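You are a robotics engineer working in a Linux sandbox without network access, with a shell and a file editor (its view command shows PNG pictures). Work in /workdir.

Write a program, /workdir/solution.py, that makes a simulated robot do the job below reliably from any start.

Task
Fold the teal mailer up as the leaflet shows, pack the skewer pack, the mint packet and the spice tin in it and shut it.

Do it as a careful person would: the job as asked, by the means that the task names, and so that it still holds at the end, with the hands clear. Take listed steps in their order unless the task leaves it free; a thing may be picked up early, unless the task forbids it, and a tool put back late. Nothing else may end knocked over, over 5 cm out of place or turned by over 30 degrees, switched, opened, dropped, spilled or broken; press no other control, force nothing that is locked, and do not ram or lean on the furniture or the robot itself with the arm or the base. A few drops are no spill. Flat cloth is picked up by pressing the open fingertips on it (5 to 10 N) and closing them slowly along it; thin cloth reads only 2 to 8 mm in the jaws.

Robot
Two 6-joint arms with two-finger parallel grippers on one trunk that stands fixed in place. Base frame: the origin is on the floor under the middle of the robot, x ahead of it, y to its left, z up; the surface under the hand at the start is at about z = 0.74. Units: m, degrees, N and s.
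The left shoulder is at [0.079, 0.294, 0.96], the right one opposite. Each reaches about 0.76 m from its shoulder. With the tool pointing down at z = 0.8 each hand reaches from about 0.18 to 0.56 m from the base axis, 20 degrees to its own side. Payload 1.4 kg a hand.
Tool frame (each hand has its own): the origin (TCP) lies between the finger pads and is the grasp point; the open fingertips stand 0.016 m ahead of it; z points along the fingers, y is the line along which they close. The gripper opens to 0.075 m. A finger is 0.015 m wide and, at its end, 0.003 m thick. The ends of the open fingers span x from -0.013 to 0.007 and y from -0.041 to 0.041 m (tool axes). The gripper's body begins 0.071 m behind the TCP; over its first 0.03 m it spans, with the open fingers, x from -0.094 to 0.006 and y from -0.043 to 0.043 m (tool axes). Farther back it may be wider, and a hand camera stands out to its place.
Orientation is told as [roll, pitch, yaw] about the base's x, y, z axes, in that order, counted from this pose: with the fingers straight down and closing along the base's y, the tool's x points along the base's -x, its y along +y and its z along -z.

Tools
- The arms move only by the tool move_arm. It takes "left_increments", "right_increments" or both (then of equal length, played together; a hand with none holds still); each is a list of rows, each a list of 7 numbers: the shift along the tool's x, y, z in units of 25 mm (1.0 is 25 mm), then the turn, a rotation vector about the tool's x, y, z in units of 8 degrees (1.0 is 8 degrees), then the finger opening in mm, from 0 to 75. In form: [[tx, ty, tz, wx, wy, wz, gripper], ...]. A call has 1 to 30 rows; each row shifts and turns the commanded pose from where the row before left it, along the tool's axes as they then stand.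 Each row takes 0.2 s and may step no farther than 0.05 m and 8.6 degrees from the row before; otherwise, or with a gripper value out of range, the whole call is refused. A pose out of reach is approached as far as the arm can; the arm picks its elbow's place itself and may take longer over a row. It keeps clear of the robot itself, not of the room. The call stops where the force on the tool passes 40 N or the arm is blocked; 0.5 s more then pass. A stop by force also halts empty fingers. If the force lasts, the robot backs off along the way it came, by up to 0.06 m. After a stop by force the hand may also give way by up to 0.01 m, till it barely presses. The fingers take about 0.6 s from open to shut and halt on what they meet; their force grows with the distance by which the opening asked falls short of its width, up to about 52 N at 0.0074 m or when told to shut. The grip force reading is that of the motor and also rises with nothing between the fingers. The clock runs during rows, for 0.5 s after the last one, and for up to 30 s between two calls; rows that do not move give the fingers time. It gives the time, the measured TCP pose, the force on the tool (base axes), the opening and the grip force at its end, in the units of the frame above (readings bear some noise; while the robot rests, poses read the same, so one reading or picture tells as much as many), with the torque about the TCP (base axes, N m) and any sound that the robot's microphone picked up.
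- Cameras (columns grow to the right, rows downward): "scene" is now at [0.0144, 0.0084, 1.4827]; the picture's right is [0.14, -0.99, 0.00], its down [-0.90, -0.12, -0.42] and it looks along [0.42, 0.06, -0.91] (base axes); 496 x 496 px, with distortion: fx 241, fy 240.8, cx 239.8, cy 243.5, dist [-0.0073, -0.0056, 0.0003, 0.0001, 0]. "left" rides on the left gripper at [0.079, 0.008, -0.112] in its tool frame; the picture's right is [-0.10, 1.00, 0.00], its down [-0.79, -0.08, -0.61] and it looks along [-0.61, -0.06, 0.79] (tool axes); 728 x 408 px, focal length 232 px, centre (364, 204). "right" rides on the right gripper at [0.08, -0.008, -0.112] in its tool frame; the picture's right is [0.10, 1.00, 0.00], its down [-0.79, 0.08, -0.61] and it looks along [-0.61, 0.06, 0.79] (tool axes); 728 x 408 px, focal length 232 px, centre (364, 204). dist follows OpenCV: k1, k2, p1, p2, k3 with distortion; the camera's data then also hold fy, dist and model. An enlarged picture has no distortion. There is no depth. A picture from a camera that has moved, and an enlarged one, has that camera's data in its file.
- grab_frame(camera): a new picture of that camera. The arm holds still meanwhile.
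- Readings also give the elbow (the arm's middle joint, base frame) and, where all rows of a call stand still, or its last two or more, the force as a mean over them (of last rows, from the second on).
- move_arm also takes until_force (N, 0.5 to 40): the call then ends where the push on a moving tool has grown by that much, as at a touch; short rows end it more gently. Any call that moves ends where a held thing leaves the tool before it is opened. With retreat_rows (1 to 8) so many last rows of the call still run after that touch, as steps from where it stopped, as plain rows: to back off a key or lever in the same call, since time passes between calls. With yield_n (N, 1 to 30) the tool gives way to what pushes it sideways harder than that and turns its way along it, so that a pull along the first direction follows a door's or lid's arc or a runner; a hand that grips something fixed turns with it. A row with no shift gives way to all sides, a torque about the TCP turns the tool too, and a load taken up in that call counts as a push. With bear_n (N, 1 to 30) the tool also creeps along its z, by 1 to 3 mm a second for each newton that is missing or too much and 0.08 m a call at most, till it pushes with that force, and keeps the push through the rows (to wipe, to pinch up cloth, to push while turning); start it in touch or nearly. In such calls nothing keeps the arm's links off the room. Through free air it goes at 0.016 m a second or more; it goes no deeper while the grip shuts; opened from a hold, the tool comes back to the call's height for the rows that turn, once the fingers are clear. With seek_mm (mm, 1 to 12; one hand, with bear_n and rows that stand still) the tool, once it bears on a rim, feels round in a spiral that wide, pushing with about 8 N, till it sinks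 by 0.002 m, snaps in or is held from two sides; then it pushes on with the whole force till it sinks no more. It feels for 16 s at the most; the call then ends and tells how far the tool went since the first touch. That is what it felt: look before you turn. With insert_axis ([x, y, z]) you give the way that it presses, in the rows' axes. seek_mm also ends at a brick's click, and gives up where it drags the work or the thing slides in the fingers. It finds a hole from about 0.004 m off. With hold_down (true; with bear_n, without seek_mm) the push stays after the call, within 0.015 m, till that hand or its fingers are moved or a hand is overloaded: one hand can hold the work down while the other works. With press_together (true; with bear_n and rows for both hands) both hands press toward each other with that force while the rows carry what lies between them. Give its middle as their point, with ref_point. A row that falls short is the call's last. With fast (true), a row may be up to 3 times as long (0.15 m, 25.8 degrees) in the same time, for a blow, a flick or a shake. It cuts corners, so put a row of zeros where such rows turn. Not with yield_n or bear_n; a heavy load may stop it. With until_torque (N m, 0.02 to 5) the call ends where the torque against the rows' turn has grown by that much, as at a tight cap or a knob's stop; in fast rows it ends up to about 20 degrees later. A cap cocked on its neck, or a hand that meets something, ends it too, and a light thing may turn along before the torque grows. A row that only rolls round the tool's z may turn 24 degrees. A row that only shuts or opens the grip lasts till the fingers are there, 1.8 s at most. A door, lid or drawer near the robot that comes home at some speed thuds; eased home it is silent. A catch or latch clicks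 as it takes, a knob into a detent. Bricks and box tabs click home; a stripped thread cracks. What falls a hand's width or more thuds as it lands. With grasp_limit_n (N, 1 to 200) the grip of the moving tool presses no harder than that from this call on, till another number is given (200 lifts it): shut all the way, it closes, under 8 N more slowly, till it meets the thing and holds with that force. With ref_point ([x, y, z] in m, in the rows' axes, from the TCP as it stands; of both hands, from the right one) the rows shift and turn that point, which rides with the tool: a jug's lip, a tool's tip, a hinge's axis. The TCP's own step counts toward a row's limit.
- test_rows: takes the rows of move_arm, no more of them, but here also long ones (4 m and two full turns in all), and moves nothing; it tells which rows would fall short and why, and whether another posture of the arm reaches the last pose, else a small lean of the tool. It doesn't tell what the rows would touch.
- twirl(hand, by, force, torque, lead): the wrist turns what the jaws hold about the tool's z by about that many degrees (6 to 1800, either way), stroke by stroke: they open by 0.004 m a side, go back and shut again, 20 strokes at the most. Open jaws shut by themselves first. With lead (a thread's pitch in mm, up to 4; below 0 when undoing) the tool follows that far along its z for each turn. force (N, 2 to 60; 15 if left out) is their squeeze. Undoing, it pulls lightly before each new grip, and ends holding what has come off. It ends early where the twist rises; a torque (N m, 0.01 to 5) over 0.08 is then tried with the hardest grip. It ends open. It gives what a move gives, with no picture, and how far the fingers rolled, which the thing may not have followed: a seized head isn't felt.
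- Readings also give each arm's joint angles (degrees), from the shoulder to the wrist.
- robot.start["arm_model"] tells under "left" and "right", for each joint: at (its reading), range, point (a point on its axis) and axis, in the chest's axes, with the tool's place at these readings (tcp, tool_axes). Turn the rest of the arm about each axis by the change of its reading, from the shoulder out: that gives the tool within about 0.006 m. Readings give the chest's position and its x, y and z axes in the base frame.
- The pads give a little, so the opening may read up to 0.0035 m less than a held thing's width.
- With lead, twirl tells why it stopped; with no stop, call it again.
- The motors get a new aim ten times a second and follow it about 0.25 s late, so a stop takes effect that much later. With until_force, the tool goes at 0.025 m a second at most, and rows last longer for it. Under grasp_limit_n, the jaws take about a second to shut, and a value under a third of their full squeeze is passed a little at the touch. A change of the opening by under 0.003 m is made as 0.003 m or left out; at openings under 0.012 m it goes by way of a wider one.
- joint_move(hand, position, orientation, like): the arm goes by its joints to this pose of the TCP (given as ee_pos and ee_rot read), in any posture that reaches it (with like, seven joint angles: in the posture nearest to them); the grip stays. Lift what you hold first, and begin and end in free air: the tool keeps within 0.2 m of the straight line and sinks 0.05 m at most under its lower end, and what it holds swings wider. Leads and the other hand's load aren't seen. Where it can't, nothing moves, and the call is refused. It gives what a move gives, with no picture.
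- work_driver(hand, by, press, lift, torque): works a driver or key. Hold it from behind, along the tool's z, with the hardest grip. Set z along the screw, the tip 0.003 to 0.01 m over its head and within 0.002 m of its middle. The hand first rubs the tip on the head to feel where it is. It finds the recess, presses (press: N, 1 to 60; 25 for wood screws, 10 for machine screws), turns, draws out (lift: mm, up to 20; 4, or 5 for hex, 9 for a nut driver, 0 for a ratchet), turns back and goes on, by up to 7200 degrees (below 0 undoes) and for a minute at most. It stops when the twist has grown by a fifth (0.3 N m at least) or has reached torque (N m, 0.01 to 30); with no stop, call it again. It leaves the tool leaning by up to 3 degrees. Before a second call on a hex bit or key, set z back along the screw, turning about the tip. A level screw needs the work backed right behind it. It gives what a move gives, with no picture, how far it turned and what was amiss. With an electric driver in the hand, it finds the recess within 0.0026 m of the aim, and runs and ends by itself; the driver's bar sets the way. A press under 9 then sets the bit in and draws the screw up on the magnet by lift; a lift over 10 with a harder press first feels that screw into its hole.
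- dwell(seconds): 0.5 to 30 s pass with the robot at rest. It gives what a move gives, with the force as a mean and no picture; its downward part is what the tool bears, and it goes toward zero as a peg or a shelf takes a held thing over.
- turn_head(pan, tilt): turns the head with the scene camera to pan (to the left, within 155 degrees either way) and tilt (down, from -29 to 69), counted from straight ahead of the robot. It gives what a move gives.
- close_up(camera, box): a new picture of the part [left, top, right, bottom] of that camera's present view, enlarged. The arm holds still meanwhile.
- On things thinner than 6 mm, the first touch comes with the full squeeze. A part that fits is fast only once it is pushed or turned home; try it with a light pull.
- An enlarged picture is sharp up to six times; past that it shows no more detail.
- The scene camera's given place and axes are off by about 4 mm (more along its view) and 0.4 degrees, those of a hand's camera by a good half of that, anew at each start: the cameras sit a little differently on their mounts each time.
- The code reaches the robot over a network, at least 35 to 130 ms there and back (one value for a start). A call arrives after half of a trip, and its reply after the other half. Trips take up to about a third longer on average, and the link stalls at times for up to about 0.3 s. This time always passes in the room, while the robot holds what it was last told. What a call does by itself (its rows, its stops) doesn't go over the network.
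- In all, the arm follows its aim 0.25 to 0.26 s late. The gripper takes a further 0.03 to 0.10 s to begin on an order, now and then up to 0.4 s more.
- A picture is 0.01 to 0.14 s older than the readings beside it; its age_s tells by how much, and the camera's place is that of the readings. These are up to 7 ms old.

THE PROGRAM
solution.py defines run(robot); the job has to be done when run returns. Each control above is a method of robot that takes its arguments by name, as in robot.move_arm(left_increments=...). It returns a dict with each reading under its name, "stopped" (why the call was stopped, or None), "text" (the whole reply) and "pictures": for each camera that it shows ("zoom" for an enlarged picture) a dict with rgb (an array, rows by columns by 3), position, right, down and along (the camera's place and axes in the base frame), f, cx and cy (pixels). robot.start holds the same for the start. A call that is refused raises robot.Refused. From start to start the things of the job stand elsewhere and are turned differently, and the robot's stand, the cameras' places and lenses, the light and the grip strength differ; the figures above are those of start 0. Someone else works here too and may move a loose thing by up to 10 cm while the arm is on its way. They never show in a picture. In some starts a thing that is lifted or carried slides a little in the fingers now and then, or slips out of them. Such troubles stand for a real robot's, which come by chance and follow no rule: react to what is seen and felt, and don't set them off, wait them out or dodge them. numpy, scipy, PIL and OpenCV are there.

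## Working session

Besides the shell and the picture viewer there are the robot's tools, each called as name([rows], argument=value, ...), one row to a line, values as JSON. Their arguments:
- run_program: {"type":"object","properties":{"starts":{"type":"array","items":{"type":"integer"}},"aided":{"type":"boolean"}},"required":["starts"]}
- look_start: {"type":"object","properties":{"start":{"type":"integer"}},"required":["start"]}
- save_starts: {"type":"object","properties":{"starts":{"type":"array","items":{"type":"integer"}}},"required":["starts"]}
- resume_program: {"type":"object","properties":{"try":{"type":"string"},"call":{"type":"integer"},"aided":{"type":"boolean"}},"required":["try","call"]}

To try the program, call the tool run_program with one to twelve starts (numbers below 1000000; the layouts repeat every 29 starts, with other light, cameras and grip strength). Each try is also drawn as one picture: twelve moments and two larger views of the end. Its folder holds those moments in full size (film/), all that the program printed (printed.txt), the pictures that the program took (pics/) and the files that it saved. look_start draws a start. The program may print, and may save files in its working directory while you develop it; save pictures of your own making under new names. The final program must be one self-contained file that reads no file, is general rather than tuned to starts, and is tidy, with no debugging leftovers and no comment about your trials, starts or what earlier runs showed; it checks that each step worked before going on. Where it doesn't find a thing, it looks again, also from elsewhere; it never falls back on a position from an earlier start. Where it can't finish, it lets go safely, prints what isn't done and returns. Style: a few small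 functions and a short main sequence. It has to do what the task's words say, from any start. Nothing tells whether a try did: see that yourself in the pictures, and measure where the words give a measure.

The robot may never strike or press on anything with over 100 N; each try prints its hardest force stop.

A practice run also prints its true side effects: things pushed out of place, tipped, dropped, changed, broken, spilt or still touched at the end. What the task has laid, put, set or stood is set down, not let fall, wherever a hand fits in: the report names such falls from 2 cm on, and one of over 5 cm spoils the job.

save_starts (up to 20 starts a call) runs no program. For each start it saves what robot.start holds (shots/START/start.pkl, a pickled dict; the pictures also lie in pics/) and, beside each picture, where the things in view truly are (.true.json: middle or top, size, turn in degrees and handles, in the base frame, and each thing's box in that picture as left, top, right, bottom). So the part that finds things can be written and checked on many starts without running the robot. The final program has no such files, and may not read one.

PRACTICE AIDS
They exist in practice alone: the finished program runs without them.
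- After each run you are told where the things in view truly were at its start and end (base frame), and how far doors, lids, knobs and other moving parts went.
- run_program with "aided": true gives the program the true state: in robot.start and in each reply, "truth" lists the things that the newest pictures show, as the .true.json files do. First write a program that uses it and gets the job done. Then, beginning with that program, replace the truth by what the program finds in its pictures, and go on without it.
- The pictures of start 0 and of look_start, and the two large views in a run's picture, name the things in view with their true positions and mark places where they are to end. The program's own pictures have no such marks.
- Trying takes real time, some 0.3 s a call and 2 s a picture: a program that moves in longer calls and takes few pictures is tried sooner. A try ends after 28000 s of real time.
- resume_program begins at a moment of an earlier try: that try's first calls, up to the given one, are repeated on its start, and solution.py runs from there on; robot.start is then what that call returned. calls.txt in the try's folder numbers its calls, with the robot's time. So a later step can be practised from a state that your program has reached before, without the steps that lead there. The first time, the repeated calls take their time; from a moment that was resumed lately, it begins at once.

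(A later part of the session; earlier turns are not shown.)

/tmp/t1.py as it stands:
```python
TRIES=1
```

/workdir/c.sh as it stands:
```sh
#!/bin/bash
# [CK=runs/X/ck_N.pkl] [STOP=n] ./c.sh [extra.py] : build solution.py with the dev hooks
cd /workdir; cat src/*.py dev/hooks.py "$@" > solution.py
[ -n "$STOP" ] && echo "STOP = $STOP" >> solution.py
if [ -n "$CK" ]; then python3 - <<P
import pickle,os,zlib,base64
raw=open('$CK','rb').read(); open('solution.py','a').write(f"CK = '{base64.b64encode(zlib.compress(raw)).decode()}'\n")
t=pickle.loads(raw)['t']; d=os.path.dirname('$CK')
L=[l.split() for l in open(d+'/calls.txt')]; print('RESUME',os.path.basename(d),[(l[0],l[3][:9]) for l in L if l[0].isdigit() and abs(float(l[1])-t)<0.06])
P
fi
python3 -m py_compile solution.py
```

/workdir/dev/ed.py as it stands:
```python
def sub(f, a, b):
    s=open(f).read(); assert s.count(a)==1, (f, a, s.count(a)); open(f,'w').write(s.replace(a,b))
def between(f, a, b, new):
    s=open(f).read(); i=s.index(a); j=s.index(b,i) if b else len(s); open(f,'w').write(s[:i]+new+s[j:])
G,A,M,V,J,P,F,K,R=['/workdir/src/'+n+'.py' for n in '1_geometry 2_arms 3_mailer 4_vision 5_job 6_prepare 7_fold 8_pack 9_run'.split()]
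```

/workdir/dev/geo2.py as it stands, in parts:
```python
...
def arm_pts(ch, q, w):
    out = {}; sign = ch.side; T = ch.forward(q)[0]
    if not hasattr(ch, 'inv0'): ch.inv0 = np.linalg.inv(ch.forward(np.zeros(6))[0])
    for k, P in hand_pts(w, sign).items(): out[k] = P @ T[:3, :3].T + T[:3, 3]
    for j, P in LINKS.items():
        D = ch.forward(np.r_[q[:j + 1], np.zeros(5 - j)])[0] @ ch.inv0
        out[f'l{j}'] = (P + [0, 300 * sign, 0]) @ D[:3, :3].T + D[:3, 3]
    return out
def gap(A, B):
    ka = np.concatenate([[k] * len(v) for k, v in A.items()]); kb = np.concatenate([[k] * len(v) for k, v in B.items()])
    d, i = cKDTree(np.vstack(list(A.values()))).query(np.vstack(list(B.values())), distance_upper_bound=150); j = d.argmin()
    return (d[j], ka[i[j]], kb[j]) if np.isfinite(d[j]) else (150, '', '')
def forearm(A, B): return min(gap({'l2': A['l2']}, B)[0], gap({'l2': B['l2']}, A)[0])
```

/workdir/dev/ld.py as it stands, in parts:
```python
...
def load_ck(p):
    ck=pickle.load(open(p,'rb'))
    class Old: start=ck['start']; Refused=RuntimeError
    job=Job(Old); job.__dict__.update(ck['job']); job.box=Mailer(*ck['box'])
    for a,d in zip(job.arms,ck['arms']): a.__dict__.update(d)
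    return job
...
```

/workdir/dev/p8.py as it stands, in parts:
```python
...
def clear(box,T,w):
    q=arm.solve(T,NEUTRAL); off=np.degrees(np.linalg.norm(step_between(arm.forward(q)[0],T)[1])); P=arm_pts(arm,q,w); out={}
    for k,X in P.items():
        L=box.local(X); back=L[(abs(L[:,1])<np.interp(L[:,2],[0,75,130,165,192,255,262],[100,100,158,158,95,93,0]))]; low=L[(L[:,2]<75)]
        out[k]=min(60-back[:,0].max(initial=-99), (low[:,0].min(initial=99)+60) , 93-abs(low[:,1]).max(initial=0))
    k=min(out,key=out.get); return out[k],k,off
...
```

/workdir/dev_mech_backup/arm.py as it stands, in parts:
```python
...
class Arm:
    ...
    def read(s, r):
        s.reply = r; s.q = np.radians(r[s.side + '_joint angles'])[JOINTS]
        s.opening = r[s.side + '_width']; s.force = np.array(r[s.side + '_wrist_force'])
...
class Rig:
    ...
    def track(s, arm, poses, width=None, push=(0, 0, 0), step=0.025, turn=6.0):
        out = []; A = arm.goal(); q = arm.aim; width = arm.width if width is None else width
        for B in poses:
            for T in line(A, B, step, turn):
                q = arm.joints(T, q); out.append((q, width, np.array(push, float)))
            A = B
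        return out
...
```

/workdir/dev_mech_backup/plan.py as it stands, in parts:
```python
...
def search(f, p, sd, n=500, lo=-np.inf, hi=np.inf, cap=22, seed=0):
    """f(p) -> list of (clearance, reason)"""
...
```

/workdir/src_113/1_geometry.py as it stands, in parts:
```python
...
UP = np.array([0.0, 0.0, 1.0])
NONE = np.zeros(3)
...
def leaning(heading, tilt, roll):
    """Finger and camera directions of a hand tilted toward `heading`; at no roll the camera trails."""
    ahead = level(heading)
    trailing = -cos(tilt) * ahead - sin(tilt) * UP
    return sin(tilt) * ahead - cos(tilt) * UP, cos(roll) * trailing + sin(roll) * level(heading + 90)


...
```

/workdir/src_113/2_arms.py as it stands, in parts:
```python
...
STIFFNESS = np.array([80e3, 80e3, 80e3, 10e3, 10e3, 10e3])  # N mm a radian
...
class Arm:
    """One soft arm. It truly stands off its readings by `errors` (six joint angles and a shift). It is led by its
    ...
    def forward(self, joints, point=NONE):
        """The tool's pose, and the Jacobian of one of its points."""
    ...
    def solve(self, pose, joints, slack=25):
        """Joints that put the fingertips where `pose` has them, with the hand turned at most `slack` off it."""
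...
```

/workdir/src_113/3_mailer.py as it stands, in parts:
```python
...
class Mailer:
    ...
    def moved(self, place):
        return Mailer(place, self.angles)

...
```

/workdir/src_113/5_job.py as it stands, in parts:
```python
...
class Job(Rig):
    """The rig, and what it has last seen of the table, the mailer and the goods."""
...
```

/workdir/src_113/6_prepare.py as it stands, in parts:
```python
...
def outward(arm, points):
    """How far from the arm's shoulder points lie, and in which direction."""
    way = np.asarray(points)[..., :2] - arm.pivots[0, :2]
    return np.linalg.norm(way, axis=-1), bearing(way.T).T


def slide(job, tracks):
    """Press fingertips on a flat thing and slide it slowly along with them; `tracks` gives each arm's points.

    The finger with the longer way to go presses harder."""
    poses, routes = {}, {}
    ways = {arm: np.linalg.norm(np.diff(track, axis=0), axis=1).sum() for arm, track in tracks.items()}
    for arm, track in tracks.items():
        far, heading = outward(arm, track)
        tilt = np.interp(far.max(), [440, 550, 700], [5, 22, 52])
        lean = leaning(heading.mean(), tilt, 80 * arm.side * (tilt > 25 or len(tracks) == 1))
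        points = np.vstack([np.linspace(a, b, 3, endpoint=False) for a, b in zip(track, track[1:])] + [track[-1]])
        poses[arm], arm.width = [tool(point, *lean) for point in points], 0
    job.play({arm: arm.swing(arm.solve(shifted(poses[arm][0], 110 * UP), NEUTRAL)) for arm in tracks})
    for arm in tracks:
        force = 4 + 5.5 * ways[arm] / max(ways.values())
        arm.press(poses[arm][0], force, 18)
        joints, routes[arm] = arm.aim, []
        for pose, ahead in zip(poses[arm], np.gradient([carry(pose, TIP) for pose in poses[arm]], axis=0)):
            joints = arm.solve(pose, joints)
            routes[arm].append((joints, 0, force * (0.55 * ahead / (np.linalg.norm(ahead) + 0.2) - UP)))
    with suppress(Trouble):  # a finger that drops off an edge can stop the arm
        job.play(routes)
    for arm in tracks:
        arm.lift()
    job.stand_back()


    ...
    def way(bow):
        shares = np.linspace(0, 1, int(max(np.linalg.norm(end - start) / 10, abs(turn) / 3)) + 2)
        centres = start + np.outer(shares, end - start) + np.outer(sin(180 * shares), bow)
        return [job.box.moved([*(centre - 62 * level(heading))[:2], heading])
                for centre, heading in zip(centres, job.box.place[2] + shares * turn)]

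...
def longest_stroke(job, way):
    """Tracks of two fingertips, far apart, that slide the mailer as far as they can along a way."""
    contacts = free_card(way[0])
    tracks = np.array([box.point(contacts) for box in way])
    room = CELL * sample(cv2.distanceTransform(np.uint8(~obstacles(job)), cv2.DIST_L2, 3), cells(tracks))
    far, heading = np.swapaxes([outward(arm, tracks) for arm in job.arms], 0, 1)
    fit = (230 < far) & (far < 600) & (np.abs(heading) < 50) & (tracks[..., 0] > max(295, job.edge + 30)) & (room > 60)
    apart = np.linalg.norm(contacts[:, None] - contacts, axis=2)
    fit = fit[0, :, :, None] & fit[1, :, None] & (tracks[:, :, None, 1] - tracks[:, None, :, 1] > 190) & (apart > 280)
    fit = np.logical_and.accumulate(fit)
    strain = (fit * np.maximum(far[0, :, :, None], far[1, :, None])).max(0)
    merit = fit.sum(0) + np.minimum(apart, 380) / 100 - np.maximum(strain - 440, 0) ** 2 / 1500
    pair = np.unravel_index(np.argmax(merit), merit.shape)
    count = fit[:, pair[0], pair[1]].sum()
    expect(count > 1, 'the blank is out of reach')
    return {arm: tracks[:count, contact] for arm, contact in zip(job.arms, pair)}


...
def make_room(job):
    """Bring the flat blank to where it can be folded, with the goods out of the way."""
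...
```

```bash
cd /workdir; cat > dev/shovesim.py <<'E'
"""python3 dev/shovesim.py seeds : trunk / arm clearance of the two-finger strokes on all layouts"""
exec(open('/workdir/dev/ld.py').read())
import os
if os.environ.get('OLD'): exec(open('/workdir/src_113/6_prepare.py').read())
cks={}
for f in sorted(glob.glob('/workdir/runs/*/ck_2.pkl')):
    if f>'/workdir/runs/084': cks[int(re.search(r'start(\d+)',f)[1])%29]=f
def trunk(parts):
    X=np.vstack([v for k,v in parts.items() if k!='l1']); return np.maximum(np.hypot(X[:,0],np.maximum(abs(X[:,1])-280,0))-160,X[:,2]-920).min()
def cmd(a,q,f): return arm_pts(a,q+a.forward(q)[1][:3].T@f/STIFFNESS,0)
rec=[]
def _play(job,routes):
    for a,r in routes.items(): a.aim,a.width,a.push=r[-1]
    if len(routes)==2 and all(r[-1][2].any() for r in routes.values()):
        t=np.array([[trunk(cmd(a,q,f)) for q,w,f in r[::4]+r[-1:]] for a,r in routes.items()]).min(0)
        n=len(routes[job.left]); C=[[cmd(a,*routes[a][i][::2]) for a in job.arms] for i in (0,n//2,n-1)]
        lean=max(np.degrees(np.abs(np.diff([q for q,w,f in r],axis=0))).max() for r in routes.values())
        rec.append((round(min(S[-2:])),round(t.min()),round(min(gap(*c)[0] for c in C)),round(min(forearm(*c) for c in C)),round(lean,1)))
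S=[]
def _press(a,pose,force,gap):
    a.aim=a.solve(pose,a.aim); a.push=-force*UP; S.append(min(trunk(cmd(a,a.aim,f)) for f in (NONE,a.push)))
Arm.press=_press; Arm.lift=lambda a:None; Job.play=_play; Job.stand_back=lambda j:None; Job.look=lambda j:j.box
allr=[]
for seed in eval(sys.argv[1]):
    for n,f in sorted(cks.items()):
        rng=np.random.default_rng(seed*100+n); job=load_ck(f); job.goods={}; job.unpacked=[]; job.tries=int(os.environ.get('TRY',0)); rec.clear()
        if seed: job.box=job.box.moved(job.box.place+rng.uniform(-1,1,3)*[25,25,8])
        def shove(job,way):
            tr=longest_stroke(job,way); slide(job,tr); k=len(tr[job.left]); job.box=way[k-1 if k<6 else int(k*rng.uniform(.75,.99))]
        try: make_room(job); err=''
        except Trouble as t: err=str(t)
        allr+=rec
        bad=[r for r in rec if r[0]<20 or r[2]<12 or r[3]<45 or r[4]>6]
        if bad or err or len(rec)>7: print(n,seed,len(rec),bad,err,flush=True)
A=np.array(allr); print(len(cks),'strokes',len(A),'start<20',(A[:,0]<20).sum(),'start<10',(A[:,0]<10).sum(),'anywhere<10',(A[:,1]<10).sum(),'min',A.min(0))
E
time OLD=1 python3 dev/shovesim.py '[0]' 2>&1 | tail -30
```

```text
6 0 3 [(4, 9, 150, 150, np.float64(1.4))] 
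18 0 3 [(9, -4, 150, 150, np.float64(1.4))] 
20 0 3 [(-15, 9, 150, 150, np.float64(1.7))] 
22 0 3 [(18, 32, 150, 150, np.float64(2.1))] 
29 strokes 49 start<20 4 start<10 3 anywhere<10 6 min [-15.   -7.  117.  117.    0.4]
real	0m26.484s
user	0m26.536s
sys	0m0.124s
```

```bash
cd /workdir; python3 - <<'E'
exec(open('dev/ed.py').read())
sub(P,"""        lean = leaning(heading.mean(), tilt, 80 * arm.side * (tilt > 25 or len(tracks) == 1))
""","""        cramped = tilt > 25 or track[:, 0].min() < 315 + 3 * tilt  # for a trailing camera, by the table or the trunk
        lean = leaning(heading.mean(), tilt, 80 * arm.side * (cramped or len(tracks) == 1))
""")
sub(P,"""    fit = (230 < far) & (far < 600) & (np.abs(heading) < 50) & (tracks[..., 0] > max(295, job.edge + 30)) & (room > 60)
""","""    nearest = max(295, job.edge + 30) + 8 * job.tries
    fit = (230 < far) & (far < 600) & (np.abs(heading) < 50) & (tracks[..., 0] > nearest) & (room > 60)
""")
E
(python3 dev/shovesim.py '[0,1,2]' > /tmp/s1.txt 2>&1 &  TRY=3 python3 dev/shovesim.py '[0,3,4]' > /tmp/s2.txt 2>&1; wait); tail -20 /tmp/s1.txt /tmp/s2.txt
```

```text
tail: option used in invalid context -- 2
```

```bash
cd /workdir; tail -n 20 /tmp/s1.txt; tail -n 20 /tmp/s2.txt
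```

```text
6 0 3 [(18, 25, 118, 118, np.float64(1.0))] 
29 strokes 148 start<20 1 start<10 0 anywhere<10 0 min [18.  15.  74.  74.   0.4]
29 strokes 149 start<20 0 start<10 0 anywhere<10 0 min [28.  25.  66.  66.   0.4]
```

```bash
cd /workdir; cat dev/ends.py | cut -c1-250; python3 dev/ends.py 'runs/113*'
```

```text
"""python3 dev/ends.py 'runs/101*' : last top view and last side view of each try -> /tmp/m.png"""
import sys,glob
from PIL import Image,ImageDraw
R=sorted(glob.glob(sys.argv[1])); W=300
im=Image.new('RGB',(5*W,((len(R)+4)//5)*(W+200)))
for i,r in enumerate(R):
    x,y=(i%5)*W,(i//5)*(W+200)
    z=Image.open(sorted(glob.glob(r+'/pics/*zoom.png'))[-1]); w,h=z.size; im.paste(z.crop((w*.0,h*.0,w,h)).resize((W,W)),(x,y))
    s=Image.open(sorted(glob.glob(r+'/pics/*right.png'))[-1]); im.paste(s.crop((184,20,544,260)).resize((W,200)),(x,y+W))
    ImageDraw.Draw(im).text((x+3,y+3),r[5:],fill='yellow')
im.save('/tmp/m.png')
```

View /tmp/m.png

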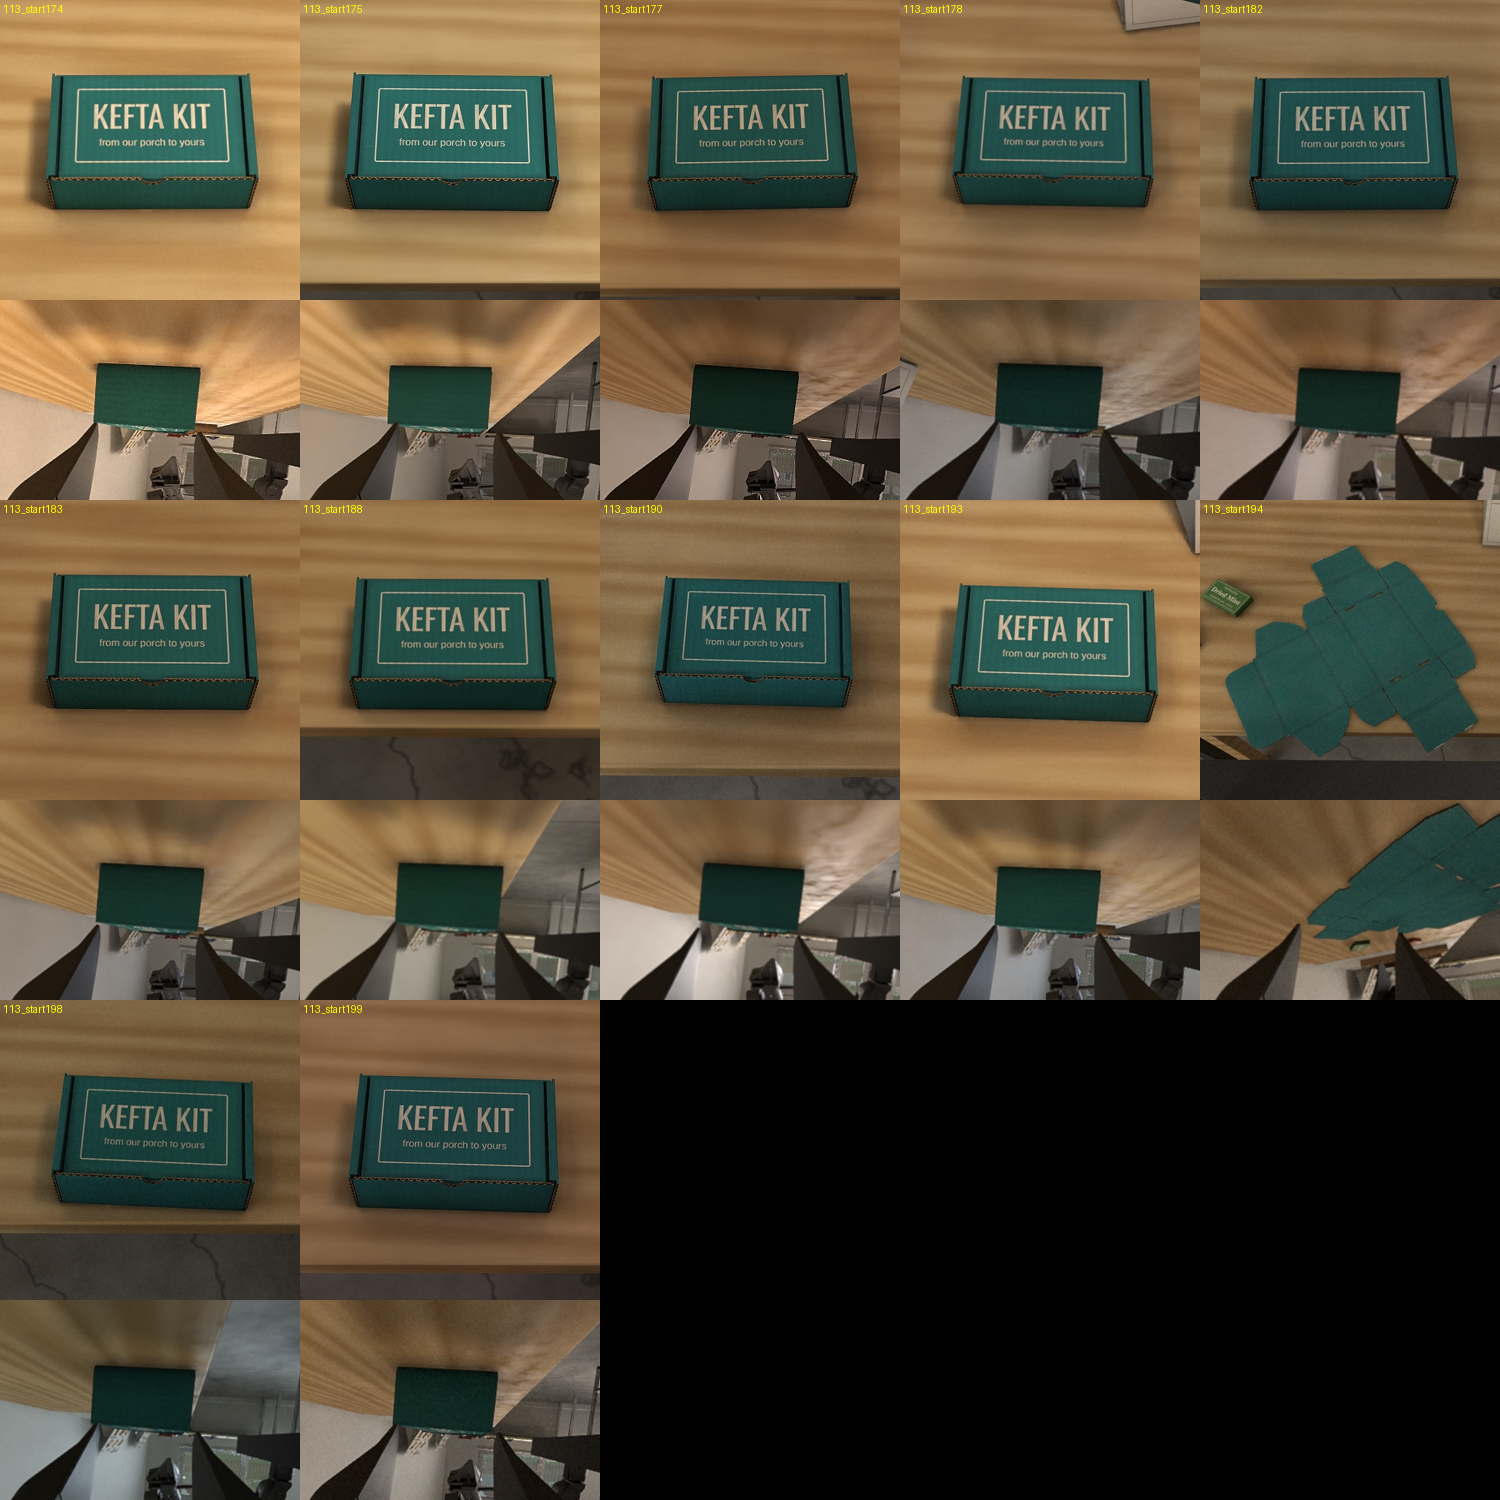

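```bash
cd /workdir; cat > /tmp/b.py <<'E'
import sys; sys.argv=['x','[]']
src=open('/workdir/dev/shovesim.py').read().split('allr=[]')[0]; exec(src)
for n,f in sorted(cks.items()):
    job=load_ck(f); job.goods={}; job.unpacked=[]; job.tries=0; out=[]
    def shove(job,way):
        tr=longest_stroke(job,way); k=len(tr[job.left]); s=''
        for a,t in tr.items():
            tilt=np.interp(outward(a,t)[0].max(),[440,550,700],[5,22,52]); s+='F' if tilt>25 else 'N' if t[:,0].min()<315+3*tilt else '-'
        out.append(s); job.box=way[k-1 if k<6 else int(k*.9)]
    make_room(job); print(n,out,end=' | ')
E
python3 /tmp/b.py; STOP=3 ./c.sh; cat /tmp/t1.py >/dev/null
```

```text
0 [] | 1 ['--'] | 2 ['N-'] | 3 ['--', '--'] | 4 ['--'] | 5 ['--'] | 6 ['NN', 'NN', '--'] | 7 ['N-'] | 8 ['NN', '--'] | 9 ['-N'] | 10 ['--'] | 11 ['-N'] | 12 ['NN'] | 13 ['NN'] | 14 ['--', 'N-', '--'] | 15 ['N-'] | 16 ['NN', 'N-'] | 17 ['NN'] | 18 ['NN', 'N-', '--'] | 19 ['-N'] | 20 ['NN', 'N-'] | 21 ['NN'] | 22 ['NN', 'NN', '--'] | 23 ['FF', '-N'] | 24 ['-N', '--', '--'] | 25 ['NN', 'NN', '--'] | 26 ['-N'] | 27 ['-N'] | 28 ['--'] | 
```

run_program(starts=[194,209,221,225,228,211,219,215,216,220,224,226], aided=true)

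```text
start 194: the program ran to its end; ended at 314 s after 208 calls; force stops 0; side effects: none; picture: runs/115_start194/film.png
truly, at the start (base frame, m): teal mailer middle [0.445, 0.09, 0.741], turned 33.0 degrees; skewer pack middle [0.363, -0.249, 0.748], turned -176.0 degrees; teal mailer inside top [0.442, 0.094, 0.743], turned 33.0 degrees; mint packet middle [0.613, 0.369, 0.748], turned -121.0 degrees; spice tin middle [0.453, 0.491, 0.748], turned -149.0 degrees; teal mailer left inner wall middle [0.262, -0.026, 0.741], turned to 0.0 degrees (shut 90.0, open 0.0); teal mailer left wall top middle [0.295, -0.005, 0.741], turned to 0.0 degrees (shut 90.0, open 0.0); teal mailer left outer wall middle [0.327, 0.015, 0.741], turned to 0.0 degrees (shut 90.0, open 0.0); teal mailer left front ear middle [0.388, -0.059, 0.741], turned to -0.0 degrees (shut 90.0, open 0.0); teal mailer left back ear middle [0.286, 0.102, 0.741], turned to 0.0 degrees (shut 90.0, open 0.0); teal mailer left lid wing middle [0.241, 0.189, 0.741], turned to 0.0 degrees (shut 90.0, open 0.0); teal mailer front wall middle [0.497, 0.009, 0.741], turned to 0.0 degrees (shut 90.0, open 0.0); teal mailer back wall middle [0.392, 0.172, 0.741], turned to -0.0 degrees (shut 90.0, open 0.0); teal mailer tuck flap middle [0.292, 0.33, 0.741], turned to -0.0 degrees (shut 90.0, open 0.0); teal mailer lid middle [0.341, 0.252, 0.741], turned to -0.0 degrees (shut 90.0, open 0.0); teal mailer right lid wing middle [0.441, 0.317, 0.741], turned to 0.0 degrees (shut 90.0, open 0.0)
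truly, at the end (base frame, m): teal mailer middle [0.427, -0.002, 0.742], turned -87.0 degrees; skewer pack middle [0.372, -0.37, 0.748], turned -176.0 degrees; teal mailer inside top [0.431, -0.001, 0.743], turned -87.0 degrees; mint packet middle [0.485, 0.404, 0.748], turned -120.0 degrees; spice tin middle [0.439, 0.507, 0.748], turned -148.0 degrees
truly, parts that move: teal mailer left inner wall turns from 90 (shut) to 0 (open) degrees: 0 at the start, 0 to 0 on the way, -0 at the end; teal mailer left wall top turns from 90 (shut) to 0 (open) degrees: 0 at the start, 0 to 0.4 on the way, 0.3 at the end; teal mailer left outer wall turns from 90 (shut) to 0 (open) degrees: 0 at the start, -0.1 to 0 on the way, -0 at the end; teal mailer left front ear turns from 90 (shut) to 0 (open) degrees: -0 at the start, -0 to 0.1 on the way, 0.1 at the end; teal mailer left back ear turns from 90 (shut) to 0 (open) degrees: 0 at the start, 0 to 0.1 on the way, 0.1 at the end; teal mailer left lid wing turns from 90 (shut) to 0 (open) degrees: 0 at the start, 0 to 0.2 on the way, 0.2 at the end; teal mailer front wall turns from 90 (shut) to 0 (open) degrees: 0 at the start, 0 to 0.1 on the way, 0.1 at the end; teal mailer back wall turns from 90 (shut) to 0 (open) degrees: -0 at the start, -0 to -0 on the way, -0 at the end
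Not done: fold the front wall, fold the back wall, centre the mailer, fold the left ears, fold the right ears, square the walls up, lock the left wall, lock the right wall, pack the skewer pack, pack the mint packet, pack the spice tin, fold the tuck flap, fold the left wing, fold the right wing, shut the lid

start 209: the program ran to its end; ended at 303 s after 209 calls; force stops 0; side effects: none; picture: runs/115_start209/film.png
truly, at the start (base frame, m): teal mailer middle [0.46, -0.041, 0.741], turned 80.0 degrees; skewer pack middle [0.382, -0.5, 0.748], turned -1.0 degrees; teal mailer inside top [0.456, -0.041, 0.743], turned 80.0 degrees; mint packet middle [0.421, 0.279, 0.748], turned -42.0 degrees; spice tin middle [0.278, 0.358, 0.748], turned 36.0 degrees; teal mailer right lid wing middle [0.292, 0.11, 0.741], turned to 0.0 degrees (shut 90.0, open 0.0); teal mailer right back ear middle [0.389, 0.102, 0.741], turned to 0.0 degrees (shut 90.0, open 0.0); teal mailer left back ear middle [0.343, -0.149, 0.741], turned to 0.0 degrees (shut 90.0, open 0.0); teal mailer left lid wing middle [0.249, -0.123, 0.741], turned to 0.0 degrees (shut 90.0, open 0.0); teal mailer lid middle [0.271, -0.006, 0.741], turned to -0.0 degrees (shut 90.0, open 0.0); teal mailer tuck flap middle [0.181, 0.01, 0.741], turned to -0.0 degrees (shut 90.0, open 0.0); teal mailer back wall middle [0.365, -0.024, 0.741], turned to -0.0 degrees (shut 90.0, open 0.0); teal mailer right wall top middle [0.492, 0.134, 0.741], turned to 0.0 degrees (shut 90.0, open 0.0); teal mailer right outer wall middle [0.485, 0.095, 0.741], turned to 0.0 degrees (shut 90.0, open 0.0); teal mailer left outer wall middle [0.435, -0.178, 0.741], turned to 0.0 degrees (shut 90.0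, open 0.0); teal mailer left wall top middle [0.428, -0.216, 0.741], turned to 0.0 degrees (shut 90.0, open 0.0)
truly, at the end (base frame, m): teal mailer middle [0.417, -0.002, 0.742], turned -89.0 degrees; skewer pack middle [0.382, -0.5, 0.748], turned -1.0 degrees; teal mailer inside top [0.421, -0.002, 0.743], turned -89.0 degrees; mint packet middle [0.424, 0.402, 0.748], turned -41.0 degrees; spice tin middle [0.315, 0.467, 0.748], turned 36.0 degrees
truly, parts that move: teal mailer right lid wing turns from 90 (shut) to 0 (open) degrees: 0 at the start, 0 to 0.7 on the way, 0.7 at the end; teal mailer right back ear turns from 90 (shut) to 0 (open) degrees: 0 at the start, 0 to 0.1 on the way, 0.1 at the end; teal mailer left back ear turns from 90 (shut) to 0 (open) degrees: 0 at the start, 0 to 0.1 on the way, 0.1 at the end; teal mailer left lid wing turns from 90 (shut) to 0 (open) degrees: 0 at the start, 0 to 0.3 on the way, 0.3 at the end; teal mailer lid turns from 90 (shut) to 0 (open) degrees: -0 at the start, -0 to 0.1 on the way, 0 at the end; teal mailer tuck flap turns from 90 (shut) to 0 (open) degrees: -0 at the start, -0 to 0.1 on the way, 0.1 at the end; teal mailer back wall turns from 90 (shut) to 0 (open) degrees: -0 at the start, -0.1 to 0.1 on the way, -0 at the end; teal mailer right wall top turns from 90 (shut) to 0 (open) degrees: 0 at the start, -0.3 to 0 on the way, -0.1 at the end
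Not done: fold the front wall, fold the back wall, centre the mailer, fold the left ears, fold the right ears, square the walls up, lock the left wall, lock the right wall, pack the skewer pack, pack the mint packet, pack the spice tin, fold the tuck flap, fold the left wing, fold the right wing, shut the lid

start 221: the program ran to its end; ended at 317 s after 221 calls; force stops 0; side effects: none; picture: runs/115_start221/film.png
truly, at the start (base frame, m): teal mailer middle [0.5, 0.148, 0.741], turned 125.0 degrees; skewer pack middle [0.452, -0.221, 0.748], turned 52.0 degrees; teal mailer inside top [0.496, 0.146, 0.743], turned 125.0 degrees; mint packet middle [0.634, 0.36, 0.748], turned 46.0 degrees; spice tin middle [0.283, 0.408, 0.748], turned 171.0 degrees; teal mailer right back ear middle [0.348, 0.197, 0.741], turned to 0.0 degrees (shut 90.0, open 0.0); teal mailer tuck flap middle [0.267, -0.016, 0.741], turned to -0.0 degrees (shut 90.0, open 0.0); teal mailer right wall top middle [0.397, 0.294, 0.741], turned to 0.0 degrees (shut 90.0, open 0.0); teal mailer right inner wall middle [0.375, 0.325, 0.741], turned to 0.0 degrees (shut 90.0, open 0.0); teal mailer right outer wall middle [0.42, 0.262, 0.741], turned to 0.0 degrees (shut 90.0, open 0.0); teal mailer right lid wing middle [0.274, 0.134, 0.741], turned to 0.0 degrees (shut 90.0, open 0.0); teal mailer lid middle [0.342, 0.037, 0.741], turned to -0.0 degrees (shut 90.0, open 0.0); teal mailer left lid wing middle [0.411, -0.06, 0.741], turned to 0.0 degrees (shut 90.0, open 0.0); teal mailer back wall middle [0.42, 0.092, 0.741], turned to -0.0 degrees (shut 90.0, open 0.0); teal mailer right front ear middle [0.504, 0.308, 0.741], turned to -0.0 degrees (shut 90.0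, open 0.0); teal mailer left back ear middle [0.495, -0.011, 0.741], turned to 0.0 degrees (shut 90.0, open 0.0)
truly, at the end (base frame, m): teal mailer middle [0.415, 0.0, 0.742], turned -92.0 degrees; skewer pack middle [0.454, -0.418, 0.748], turned 50.0 degrees; teal mailer inside top [0.419, 0.0, 0.743], turned -92.0 degrees; mint packet middle [0.467, 0.44, 0.748], turned 46.0 degrees; spice tin middle [0.33, 0.451, 0.748], turned 171.0 degrees
truly, parts that move: teal mailer right back ear turns from 90 (shut) to 0 (open) degrees: 0 at the start, 0 to 0.1 on the way, 0 at the end; teal mailer tuck flap turns from 90 (shut) to 0 (open) degrees: -0 at the start, -0 to 0.1 on the way, 0.1 at the end; teal mailer right wall top turns from 90 (shut) to 0 (open) degrees: 0 at the start, -0.2 to 0 on the way, -0.2 at the end; teal mailer right inner wall turns from 90 (shut) to 0 (open) degrees: 0 at the start, 0 to 0.2 on the way, 0.2 at the end; teal mailer right outer wall turns from 90 (shut) to 0 (open) degrees: 0 at the start, 0 to 0 on the way, 0 at the end; teal mailer right lid wing turns from 90 (shut) to 0 (open) degrees: 0 at the start, 0 to 0.1 on the way, 0.1 at the end; teal mailer lid turns from 90 (shut) to 0 (open) degrees: -0 at the start, -0 to -0 on the way, 0 at the end; teal mailer left lid wing turns from 90 (shut) to 0 (open) degrees: 0 at the start, 0 to 0.1 on the way, 0.1 at the end
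Not done: fold the front wall, fold the back wall, centre the mailer, fold the left ears, fold the right ears, square the walls up, lock the left wall, lock the right wall, pack the skewer pack, pack the mint packet, pack the spice tin, fold the tuck flap, fold the left wing, fold the right wing, shut the lid

start 225: the program ran to its end; ended at 312 s after 224 calls; force stops 0; side effects: none; picture: runs/115_start225/film.png
truly, at the start (base frame, m): teal mailer middle [0.528, 0.114, 0.741], turned 66.0 degrees; skewer pack middle [0.423, -0.384, 0.748], turned 79.0 degrees; teal mailer inside top [0.524, 0.116, 0.743], turned 66.0 degrees; mint packet middle [0.504, 0.397, 0.748], turned -13.0 degrees; spice tin middle [0.349, 0.362, 0.748], turned 57.0 degrees; teal mailer right lid wing middle [0.399, 0.3, 0.741], turned to 0.0 degrees (shut 90.0, open 0.0); teal mailer lid middle [0.352, 0.192, 0.741], turned to -0.0 degrees (shut 90.0, open 0.0); teal mailer tuck flap middle [0.267, 0.228, 0.741], turned to -0.0 degrees (shut 90.0, open 0.0); teal mailer left lid wing middle [0.304, 0.083, 0.741], turned to 0.0 degrees (shut 90.0, open 0.0); teal mailer left back ear middle [0.389, 0.036, 0.741], turned to 0.0 degrees (shut 90.0, open 0.0); teal mailer right back ear middle [0.491, 0.27, 0.741], turned to 0.0 degrees (shut 90.0, open 0.0); teal mailer back wall middle [0.439, 0.153, 0.741], turned to -0.0 degrees (shut 90.0, open 0.0); teal mailer left inner wall middle [0.441, -0.084, 0.741], turned to 0.0 degrees (shut 90.0, open 0.0); teal mailer left wall top middle [0.456, -0.049, 0.741], turned to 0.0 degrees (shut 90.0, open 0.0); teal mailer left outer wall middle [0.472, -0.013, 0.741], turned to 0.0 degrees (shut 90.0, open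 0.0); teal mailer right outer wall middle [0.584, 0.242, 0.741], turned to 0.0 degrees (shut 90.0, open 0.0)
truly, at the end (base frame, m): teal mailer middle [0.403, -0.005, 0.742], turned -89.0 degrees; skewer pack middle [0.434, -0.439, 0.748], turned 78.0 degrees; teal mailer inside top [0.407, -0.005, 0.743], turned -89.0 degrees; mint packet middle [0.478, 0.43, 0.748], turned -12.0 degrees; spice tin middle [0.368, 0.482, 0.748], turned 57.0 degrees
truly, parts that move: teal mailer right lid wing turns from 90 (shut) to 0 (open) degrees: 0 at the start, 0 to 0.1 on the way, 0.1 at the end; teal mailer lid turns from 90 (shut) to 0 (open) degrees: -0 at the start, -0 to -0 on the way, 0 at the end; teal mailer tuck flap turns from 90 (shut) to 0 (open) degrees: -0 at the start, -0 to 0.2 on the way, 0.2 at the end; teal mailer left lid wing turns from 90 (shut) to 0 (open) degrees: 0 at the start, 0 to 0.2 on the way, 0.2 at the end; teal mailer left back ear turns from 90 (shut) to 0 (open) degrees: 0 at the start, 0 to 0.1 on the way, 0.1 at the end; teal mailer right back ear turns from 90 (shut) to 0 (open) degrees: 0 at the start, 0 to 0.1 on the way, 0 at the end; teal mailer back wall turns from 90 (shut) to 0 (open) degrees: -0 at the start, -0 to -0 on the way, -0 at the end; teal mailer left inner wall turns from 90 (shut) to 0 (open) degrees: 0 at the start, 0 to 0.1 on the way, 0.1 at the end
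Not done: fold the front wall, fold the back wall, centre the mailer, fold the left ears, fold the right ears, square the walls up, lock the left wall, lock the right wall, pack the skewer pack, pack the mint packet, pack the spice tin, fold the tuck flap, fold the left wing, fold the right wing, shut the lid

start 228: the program ran to its end; ended at 209 s after 165 calls; force stops 0; side effects: none; picture: runs/115_start228/film.png
truly, at the start (base frame, m): teal mailer middle [0.48, 0.075, 0.741], turned 123.0 degrees; skewer pack middle [0.446, -0.396, 0.748], turned -17.0 degrees; teal mailer inside top [0.476, 0.073, 0.743], turned 123.0 degrees; mint packet middle [0.581, 0.426, 0.748], turned -100.0 degrees; spice tin middle [0.466, 0.423, 0.748], turned -10.0 degrees; teal mailer tuck flap middle [0.243, -0.082, 0.741], turned to -0.0 degrees (shut 90.0, open 0.0); teal mailer lid middle [0.319, -0.031, 0.741], turned to -0.0 degrees (shut 90.0, open 0.0); teal mailer left lid wing middle [0.384, -0.13, 0.741], turned to 0.0 degrees (shut 90.0, open 0.0); teal mailer right lid wing middle [0.254, 0.068, 0.741], turned to 0.0 degrees (shut 90.0, open 0.0); teal mailer right inner wall middle [0.361, 0.255, 0.741], turned to 0.0 degrees (shut 90.0, open 0.0); teal mailer back wall middle [0.399, 0.021, 0.741], turned to -0.0 degrees (shut 90.0, open 0.0); teal mailer right wall top middle [0.382, 0.223, 0.741], turned to 0.0 degrees (shut 90.0, open 0.0); teal mailer right outer wall middle [0.403, 0.191, 0.741], turned to 0.0 degrees (shut 90.0, open 0.0); teal mailer left back ear middle [0.47, -0.084, 0.741], turned to 0.0 degrees (shut 90.0, open 0.0); teal mailer right back ear middle [0.33, 0.129, 0.741], turned to 0.0 degrees (shut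 90.0, open 0.0); teal mailer right front ear middle [0.49, 0.234, 0.741], turned to -0.0 degrees (shut 90.0, open 0.0)
truly, at the end (base frame, m): teal mailer middle [0.435, 0.01, 0.742], turned -86.0 degrees; skewer pack middle [0.446, -0.396, 0.748], turned -17.0 degrees; teal mailer inside top [0.439, 0.011, 0.743], turned -86.0 degrees; mint packet middle [0.581, 0.426, 0.748], turned -100.0 degrees; spice tin middle [0.466, 0.423, 0.748], turned -10.0 degrees
truly, parts that move: teal mailer tuck flap turns from 90 (shut) to 0 (open) degrees: -0 at the start, -0 to 0.1 on the way, 0.1 at the end; teal mailer lid turns from 90 (shut) to 0 (open) degrees: -0 at the start, -0 to -0 on the way, 0 at the end; teal mailer left lid wing turns from 90 (shut) to 0 (open) degrees: 0 at the start, 0 to 0.1 on the way, 0.1 at the end; teal mailer right lid wing turns from 90 (shut) to 0 (open) degrees: 0 at the start, 0 to 0.1 on the way, 0.1 at the end; teal mailer right inner wall turns from 90 (shut) to 0 (open) degrees: 0 at the start, 0 to 0.1 on the way, 0.1 at the end; teal mailer back wall turns from 90 (shut) to 0 (open) degrees: -0 at the start, -0.1 to -0 on the way, -0 at the end; teal mailer right wall top turns from 90 (shut) to 0 (open) degrees: 0 at the start, -0.1 to 0 on the way, -0.1 at the end; teal mailer right outer wall turns from 90 (shut) to 0 (open) degrees: 0 at the start, 0 to 0 on the way, 0 at the end
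Not done: fold the front wall, fold the back wall, centre the mailer, fold the left ears, fold the right ears, square the walls up, lock the left wall, lock the right wall, pack the skewer pack, pack the mint packet, pack the spice tin, fold the tuck flap, fold the left wing, fold the right wing, shut the lid

start 211: the program ran to its end; ended at 288 s after 199 calls; force stops 0; side effects: none; picture: runs/115_start211/film.png
truly, at the start (base frame, m): teal mailer middle [0.453, -0.005, 0.741], turned 149.0 degrees; skewer pack middle [0.468, -0.474, 0.748], turned -124.0 degrees; teal mailer inside top [0.451, -0.009, 0.743], turned 149.0 degrees; mint packet middle [0.613, 0.247, 0.748], turned 177.0 degrees; spice tin middle [0.495, 0.312, 0.748], turned -79.0 degrees; teal mailer right lid wing middle [0.251, -0.108, 0.741], turned to 0.0 degrees (shut 90.0, open 0.0); teal mailer lid middle [0.353, -0.169, 0.741], turned to -0.0 degrees (shut 90.0, open 0.0); teal mailer back wall middle [0.402, -0.088, 0.741], turned to -0.0 degrees (shut 90.0, open 0.0); teal mailer right back ear middle [0.294, -0.02, 0.741], turned to 0.0 degrees (shut 90.0, open 0.0); teal mailer tuck flap middle [0.305, -0.248, 0.741], turned to -0.0 degrees (shut 90.0, open 0.0); teal mailer left lid wing middle [0.454, -0.231, 0.741], turned to 0.0 degrees (shut 90.0, open 0.0); teal mailer right outer wall middle [0.335, 0.067, 0.741], turned to -0.0 degrees (shut 90.0, open 0.0); teal mailer left back ear middle [0.512, -0.153, 0.741], turned to 0.0 degrees (shut 90.0, open 0.0); teal mailer right wall top middle [0.302, 0.088, 0.741], turned to -0.0 degrees (shut 90.0, open 0.0); teal mailer right inner wall middle [0.269, 0.108, 0.741], turned to -0.0 degrees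 (shut 90.0, open 0.0); teal mailer left outer wall middle [0.572, -0.078, 0.741], turned to 0.0 degrees (shut 90.0, open 0.0)
truly, at the end (base frame, m): teal mailer middle [0.401, 0.005, 0.742], turned -91.0 degrees; skewer pack middle [0.468, -0.474, 0.748], turned -124.0 degrees; teal mailer inside top [0.405, 0.004, 0.743], turned -91.0 degrees; mint packet middle [0.461, 0.43, 0.748], turned -178.0 degrees; spice tin middle [0.556, 0.329, 0.748], turned -79.0 degrees
truly, parts that move: teal mailer right lid wing turns from 90 (shut) to 0 (open) degrees: 0 at the start, 0 to 0.2 on the way, 0.2 at the end; teal mailer lid turns from 90 (shut) to 0 (open) degrees: -0 at the start, -0 to -0 on the way, 0 at the end; teal mailer back wall turns from 90 (shut) to 0 (open) degrees: -0 at the start, -0 to -0 on the way, -0 at the end; teal mailer right back ear turns from 90 (shut) to 0 (open) degrees: 0 at the start, 0 to 0.2 on the way, 0.2 at the end; teal mailer tuck flap turns from 90 (shut) to 0 (open) degrees: -0 at the start, -0 to 0.1 on the way, 0.1 at the end; teal mailer left lid wing turns from 90 (shut) to 0 (open) degrees: 0 at the start, 0 to 0.1 on the way, 0.1 at the end; teal mailer right outer wall turns from 90 (shut) to 0 (open) degrees: -0 at the start, -0 to -0 on the way, 0 at the end; teal mailer left back ear turns from 90 (shut) to 0 (open) degrees: 0 at the start, 0 to 0.2 on the way, 0.2 at the end
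Not done: fold the front wall, fold the back wall, centre the mailer, fold the left ears, fold the right ears, square the walls up, lock the left wall, lock the right wall, pack the skewer pack, pack the mint packet, pack the spice tin, fold the tuck flap, fold the left wing, fold the right wing, shut the lid

start 219: the program ran to its end; ended at 273 s after 196 calls; force stops 0; side effects: none; picture: runs/115_start219/film.png
truly, at the start (base frame, m): teal mailer middle [0.472, -0.024, 0.741], turned 42.0 degrees; skewer pack middle [0.516, -0.322, 0.748], turned -108.0 degrees; teal mailer inside top [0.469, -0.021, 0.743], turned 42.0 degrees; mint packet middle [0.367, 0.411, 0.748], turned 164.0 degrees; spice tin middle [0.514, 0.338, 0.748], turned -128.0 degrees; teal mailer tuck flap middle [0.28, 0.186, 0.741], turned to -0.0 degrees (shut 90.0, open 0.0); teal mailer lid middle [0.342, 0.119, 0.741], turned to -0.0 degrees (shut 90.0, open 0.0); teal mailer right lid wing middle [0.429, 0.199, 0.741], turned to 0.0 degrees (shut 90.0, open 0.0); teal mailer back wall middle [0.406, 0.048, 0.741], turned to -0.0 degrees (shut 90.0, open 0.0); teal mailer right back ear middle [0.501, 0.133, 0.741], turned to 0.0 degrees (shut 90.0, open 0.0); teal mailer left lid wing middle [0.254, 0.039, 0.741], turned to 0.0 degrees (shut 90.0, open 0.0); teal mailer left back ear middle [0.313, -0.039, 0.741], turned to 0.0 degrees (shut 90.0, open 0.0); teal mailer right outer wall middle [0.574, 0.07, 0.741], turned to 0.0 degrees (shut 90.0, open 0.0); teal mailer right wall top middle [0.603, 0.097, 0.741], turned to 0.0 degrees (shut 90.0, open 0.0); teal mailer left inner wall middle [0.312, -0.169, 0.741], turned to 0.0 degrees (shut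 90.0, open 0.0); teal mailer left front ear middle [0.442, -0.18, 0.741], turned to -0.0 degrees (shut 90.0, open 0.0)
truly, at the end (base frame, m): teal mailer middle [0.403, -0.004, 0.742], turned -88.0 degrees; skewer pack middle [0.482, -0.43, 0.748], turned -110.0 degrees; teal mailer inside top [0.407, -0.004, 0.743], turned -88.0 degrees; mint packet middle [0.354, 0.416, 0.748], turned 164.0 degrees; spice tin middle [0.489, 0.409, 0.748], turned -127.0 degrees
truly, parts that move: teal mailer tuck flap turns from 90 (shut) to 0 (open) degrees: -0 at the start, -0 to 0.1 on the way, 0.1 at the end; teal mailer lid turns from 90 (shut) to 0 (open) degrees: -0 at the start, -0 to -0 on the way, 0 at the end; teal mailer right lid wing turns from 90 (shut) to 0 (open) degrees: 0 at the start, 0 to 0.1 on the way, 0.1 at the end; teal mailer back wall turns from 90 (shut) to 0 (open) degrees: -0 at the start, -0.1 to -0 on the way, -0 at the end; teal mailer right back ear turns from 90 (shut) to 0 (open) degrees: 0 at the start, 0 to 0.1 on the way, 0.1 at the end; teal mailer left lid wing turns from 90 (shut) to 0 (open) degrees: 0 at the start, 0 to 0.2 on the way, 0.2 at the end; teal mailer left back ear turns from 90 (shut) to 0 (open) degrees: 0 at the start, -0.1 to 0.1 on the way, 0 at the end; teal mailer right outer wall turns from 90 (shut) to 0 (open) degrees: 0 at the start, 0 to 0 on the way, 0 at the end
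Not done: fold the front wall, fold the back wall, centre the mailer, fold the left ears, fold the right ears, square the walls up, lock the left wall, lock the right wall, pack the skewer pack, pack the mint packet, pack the spice tin, fold the tuck flap, fold the left wing, fold the right wing, shut the lid

start 215: the program ran to its end; ended at 230 s after 164 calls; force stops 0; side effects: none; picture: runs/115_start215/film.png
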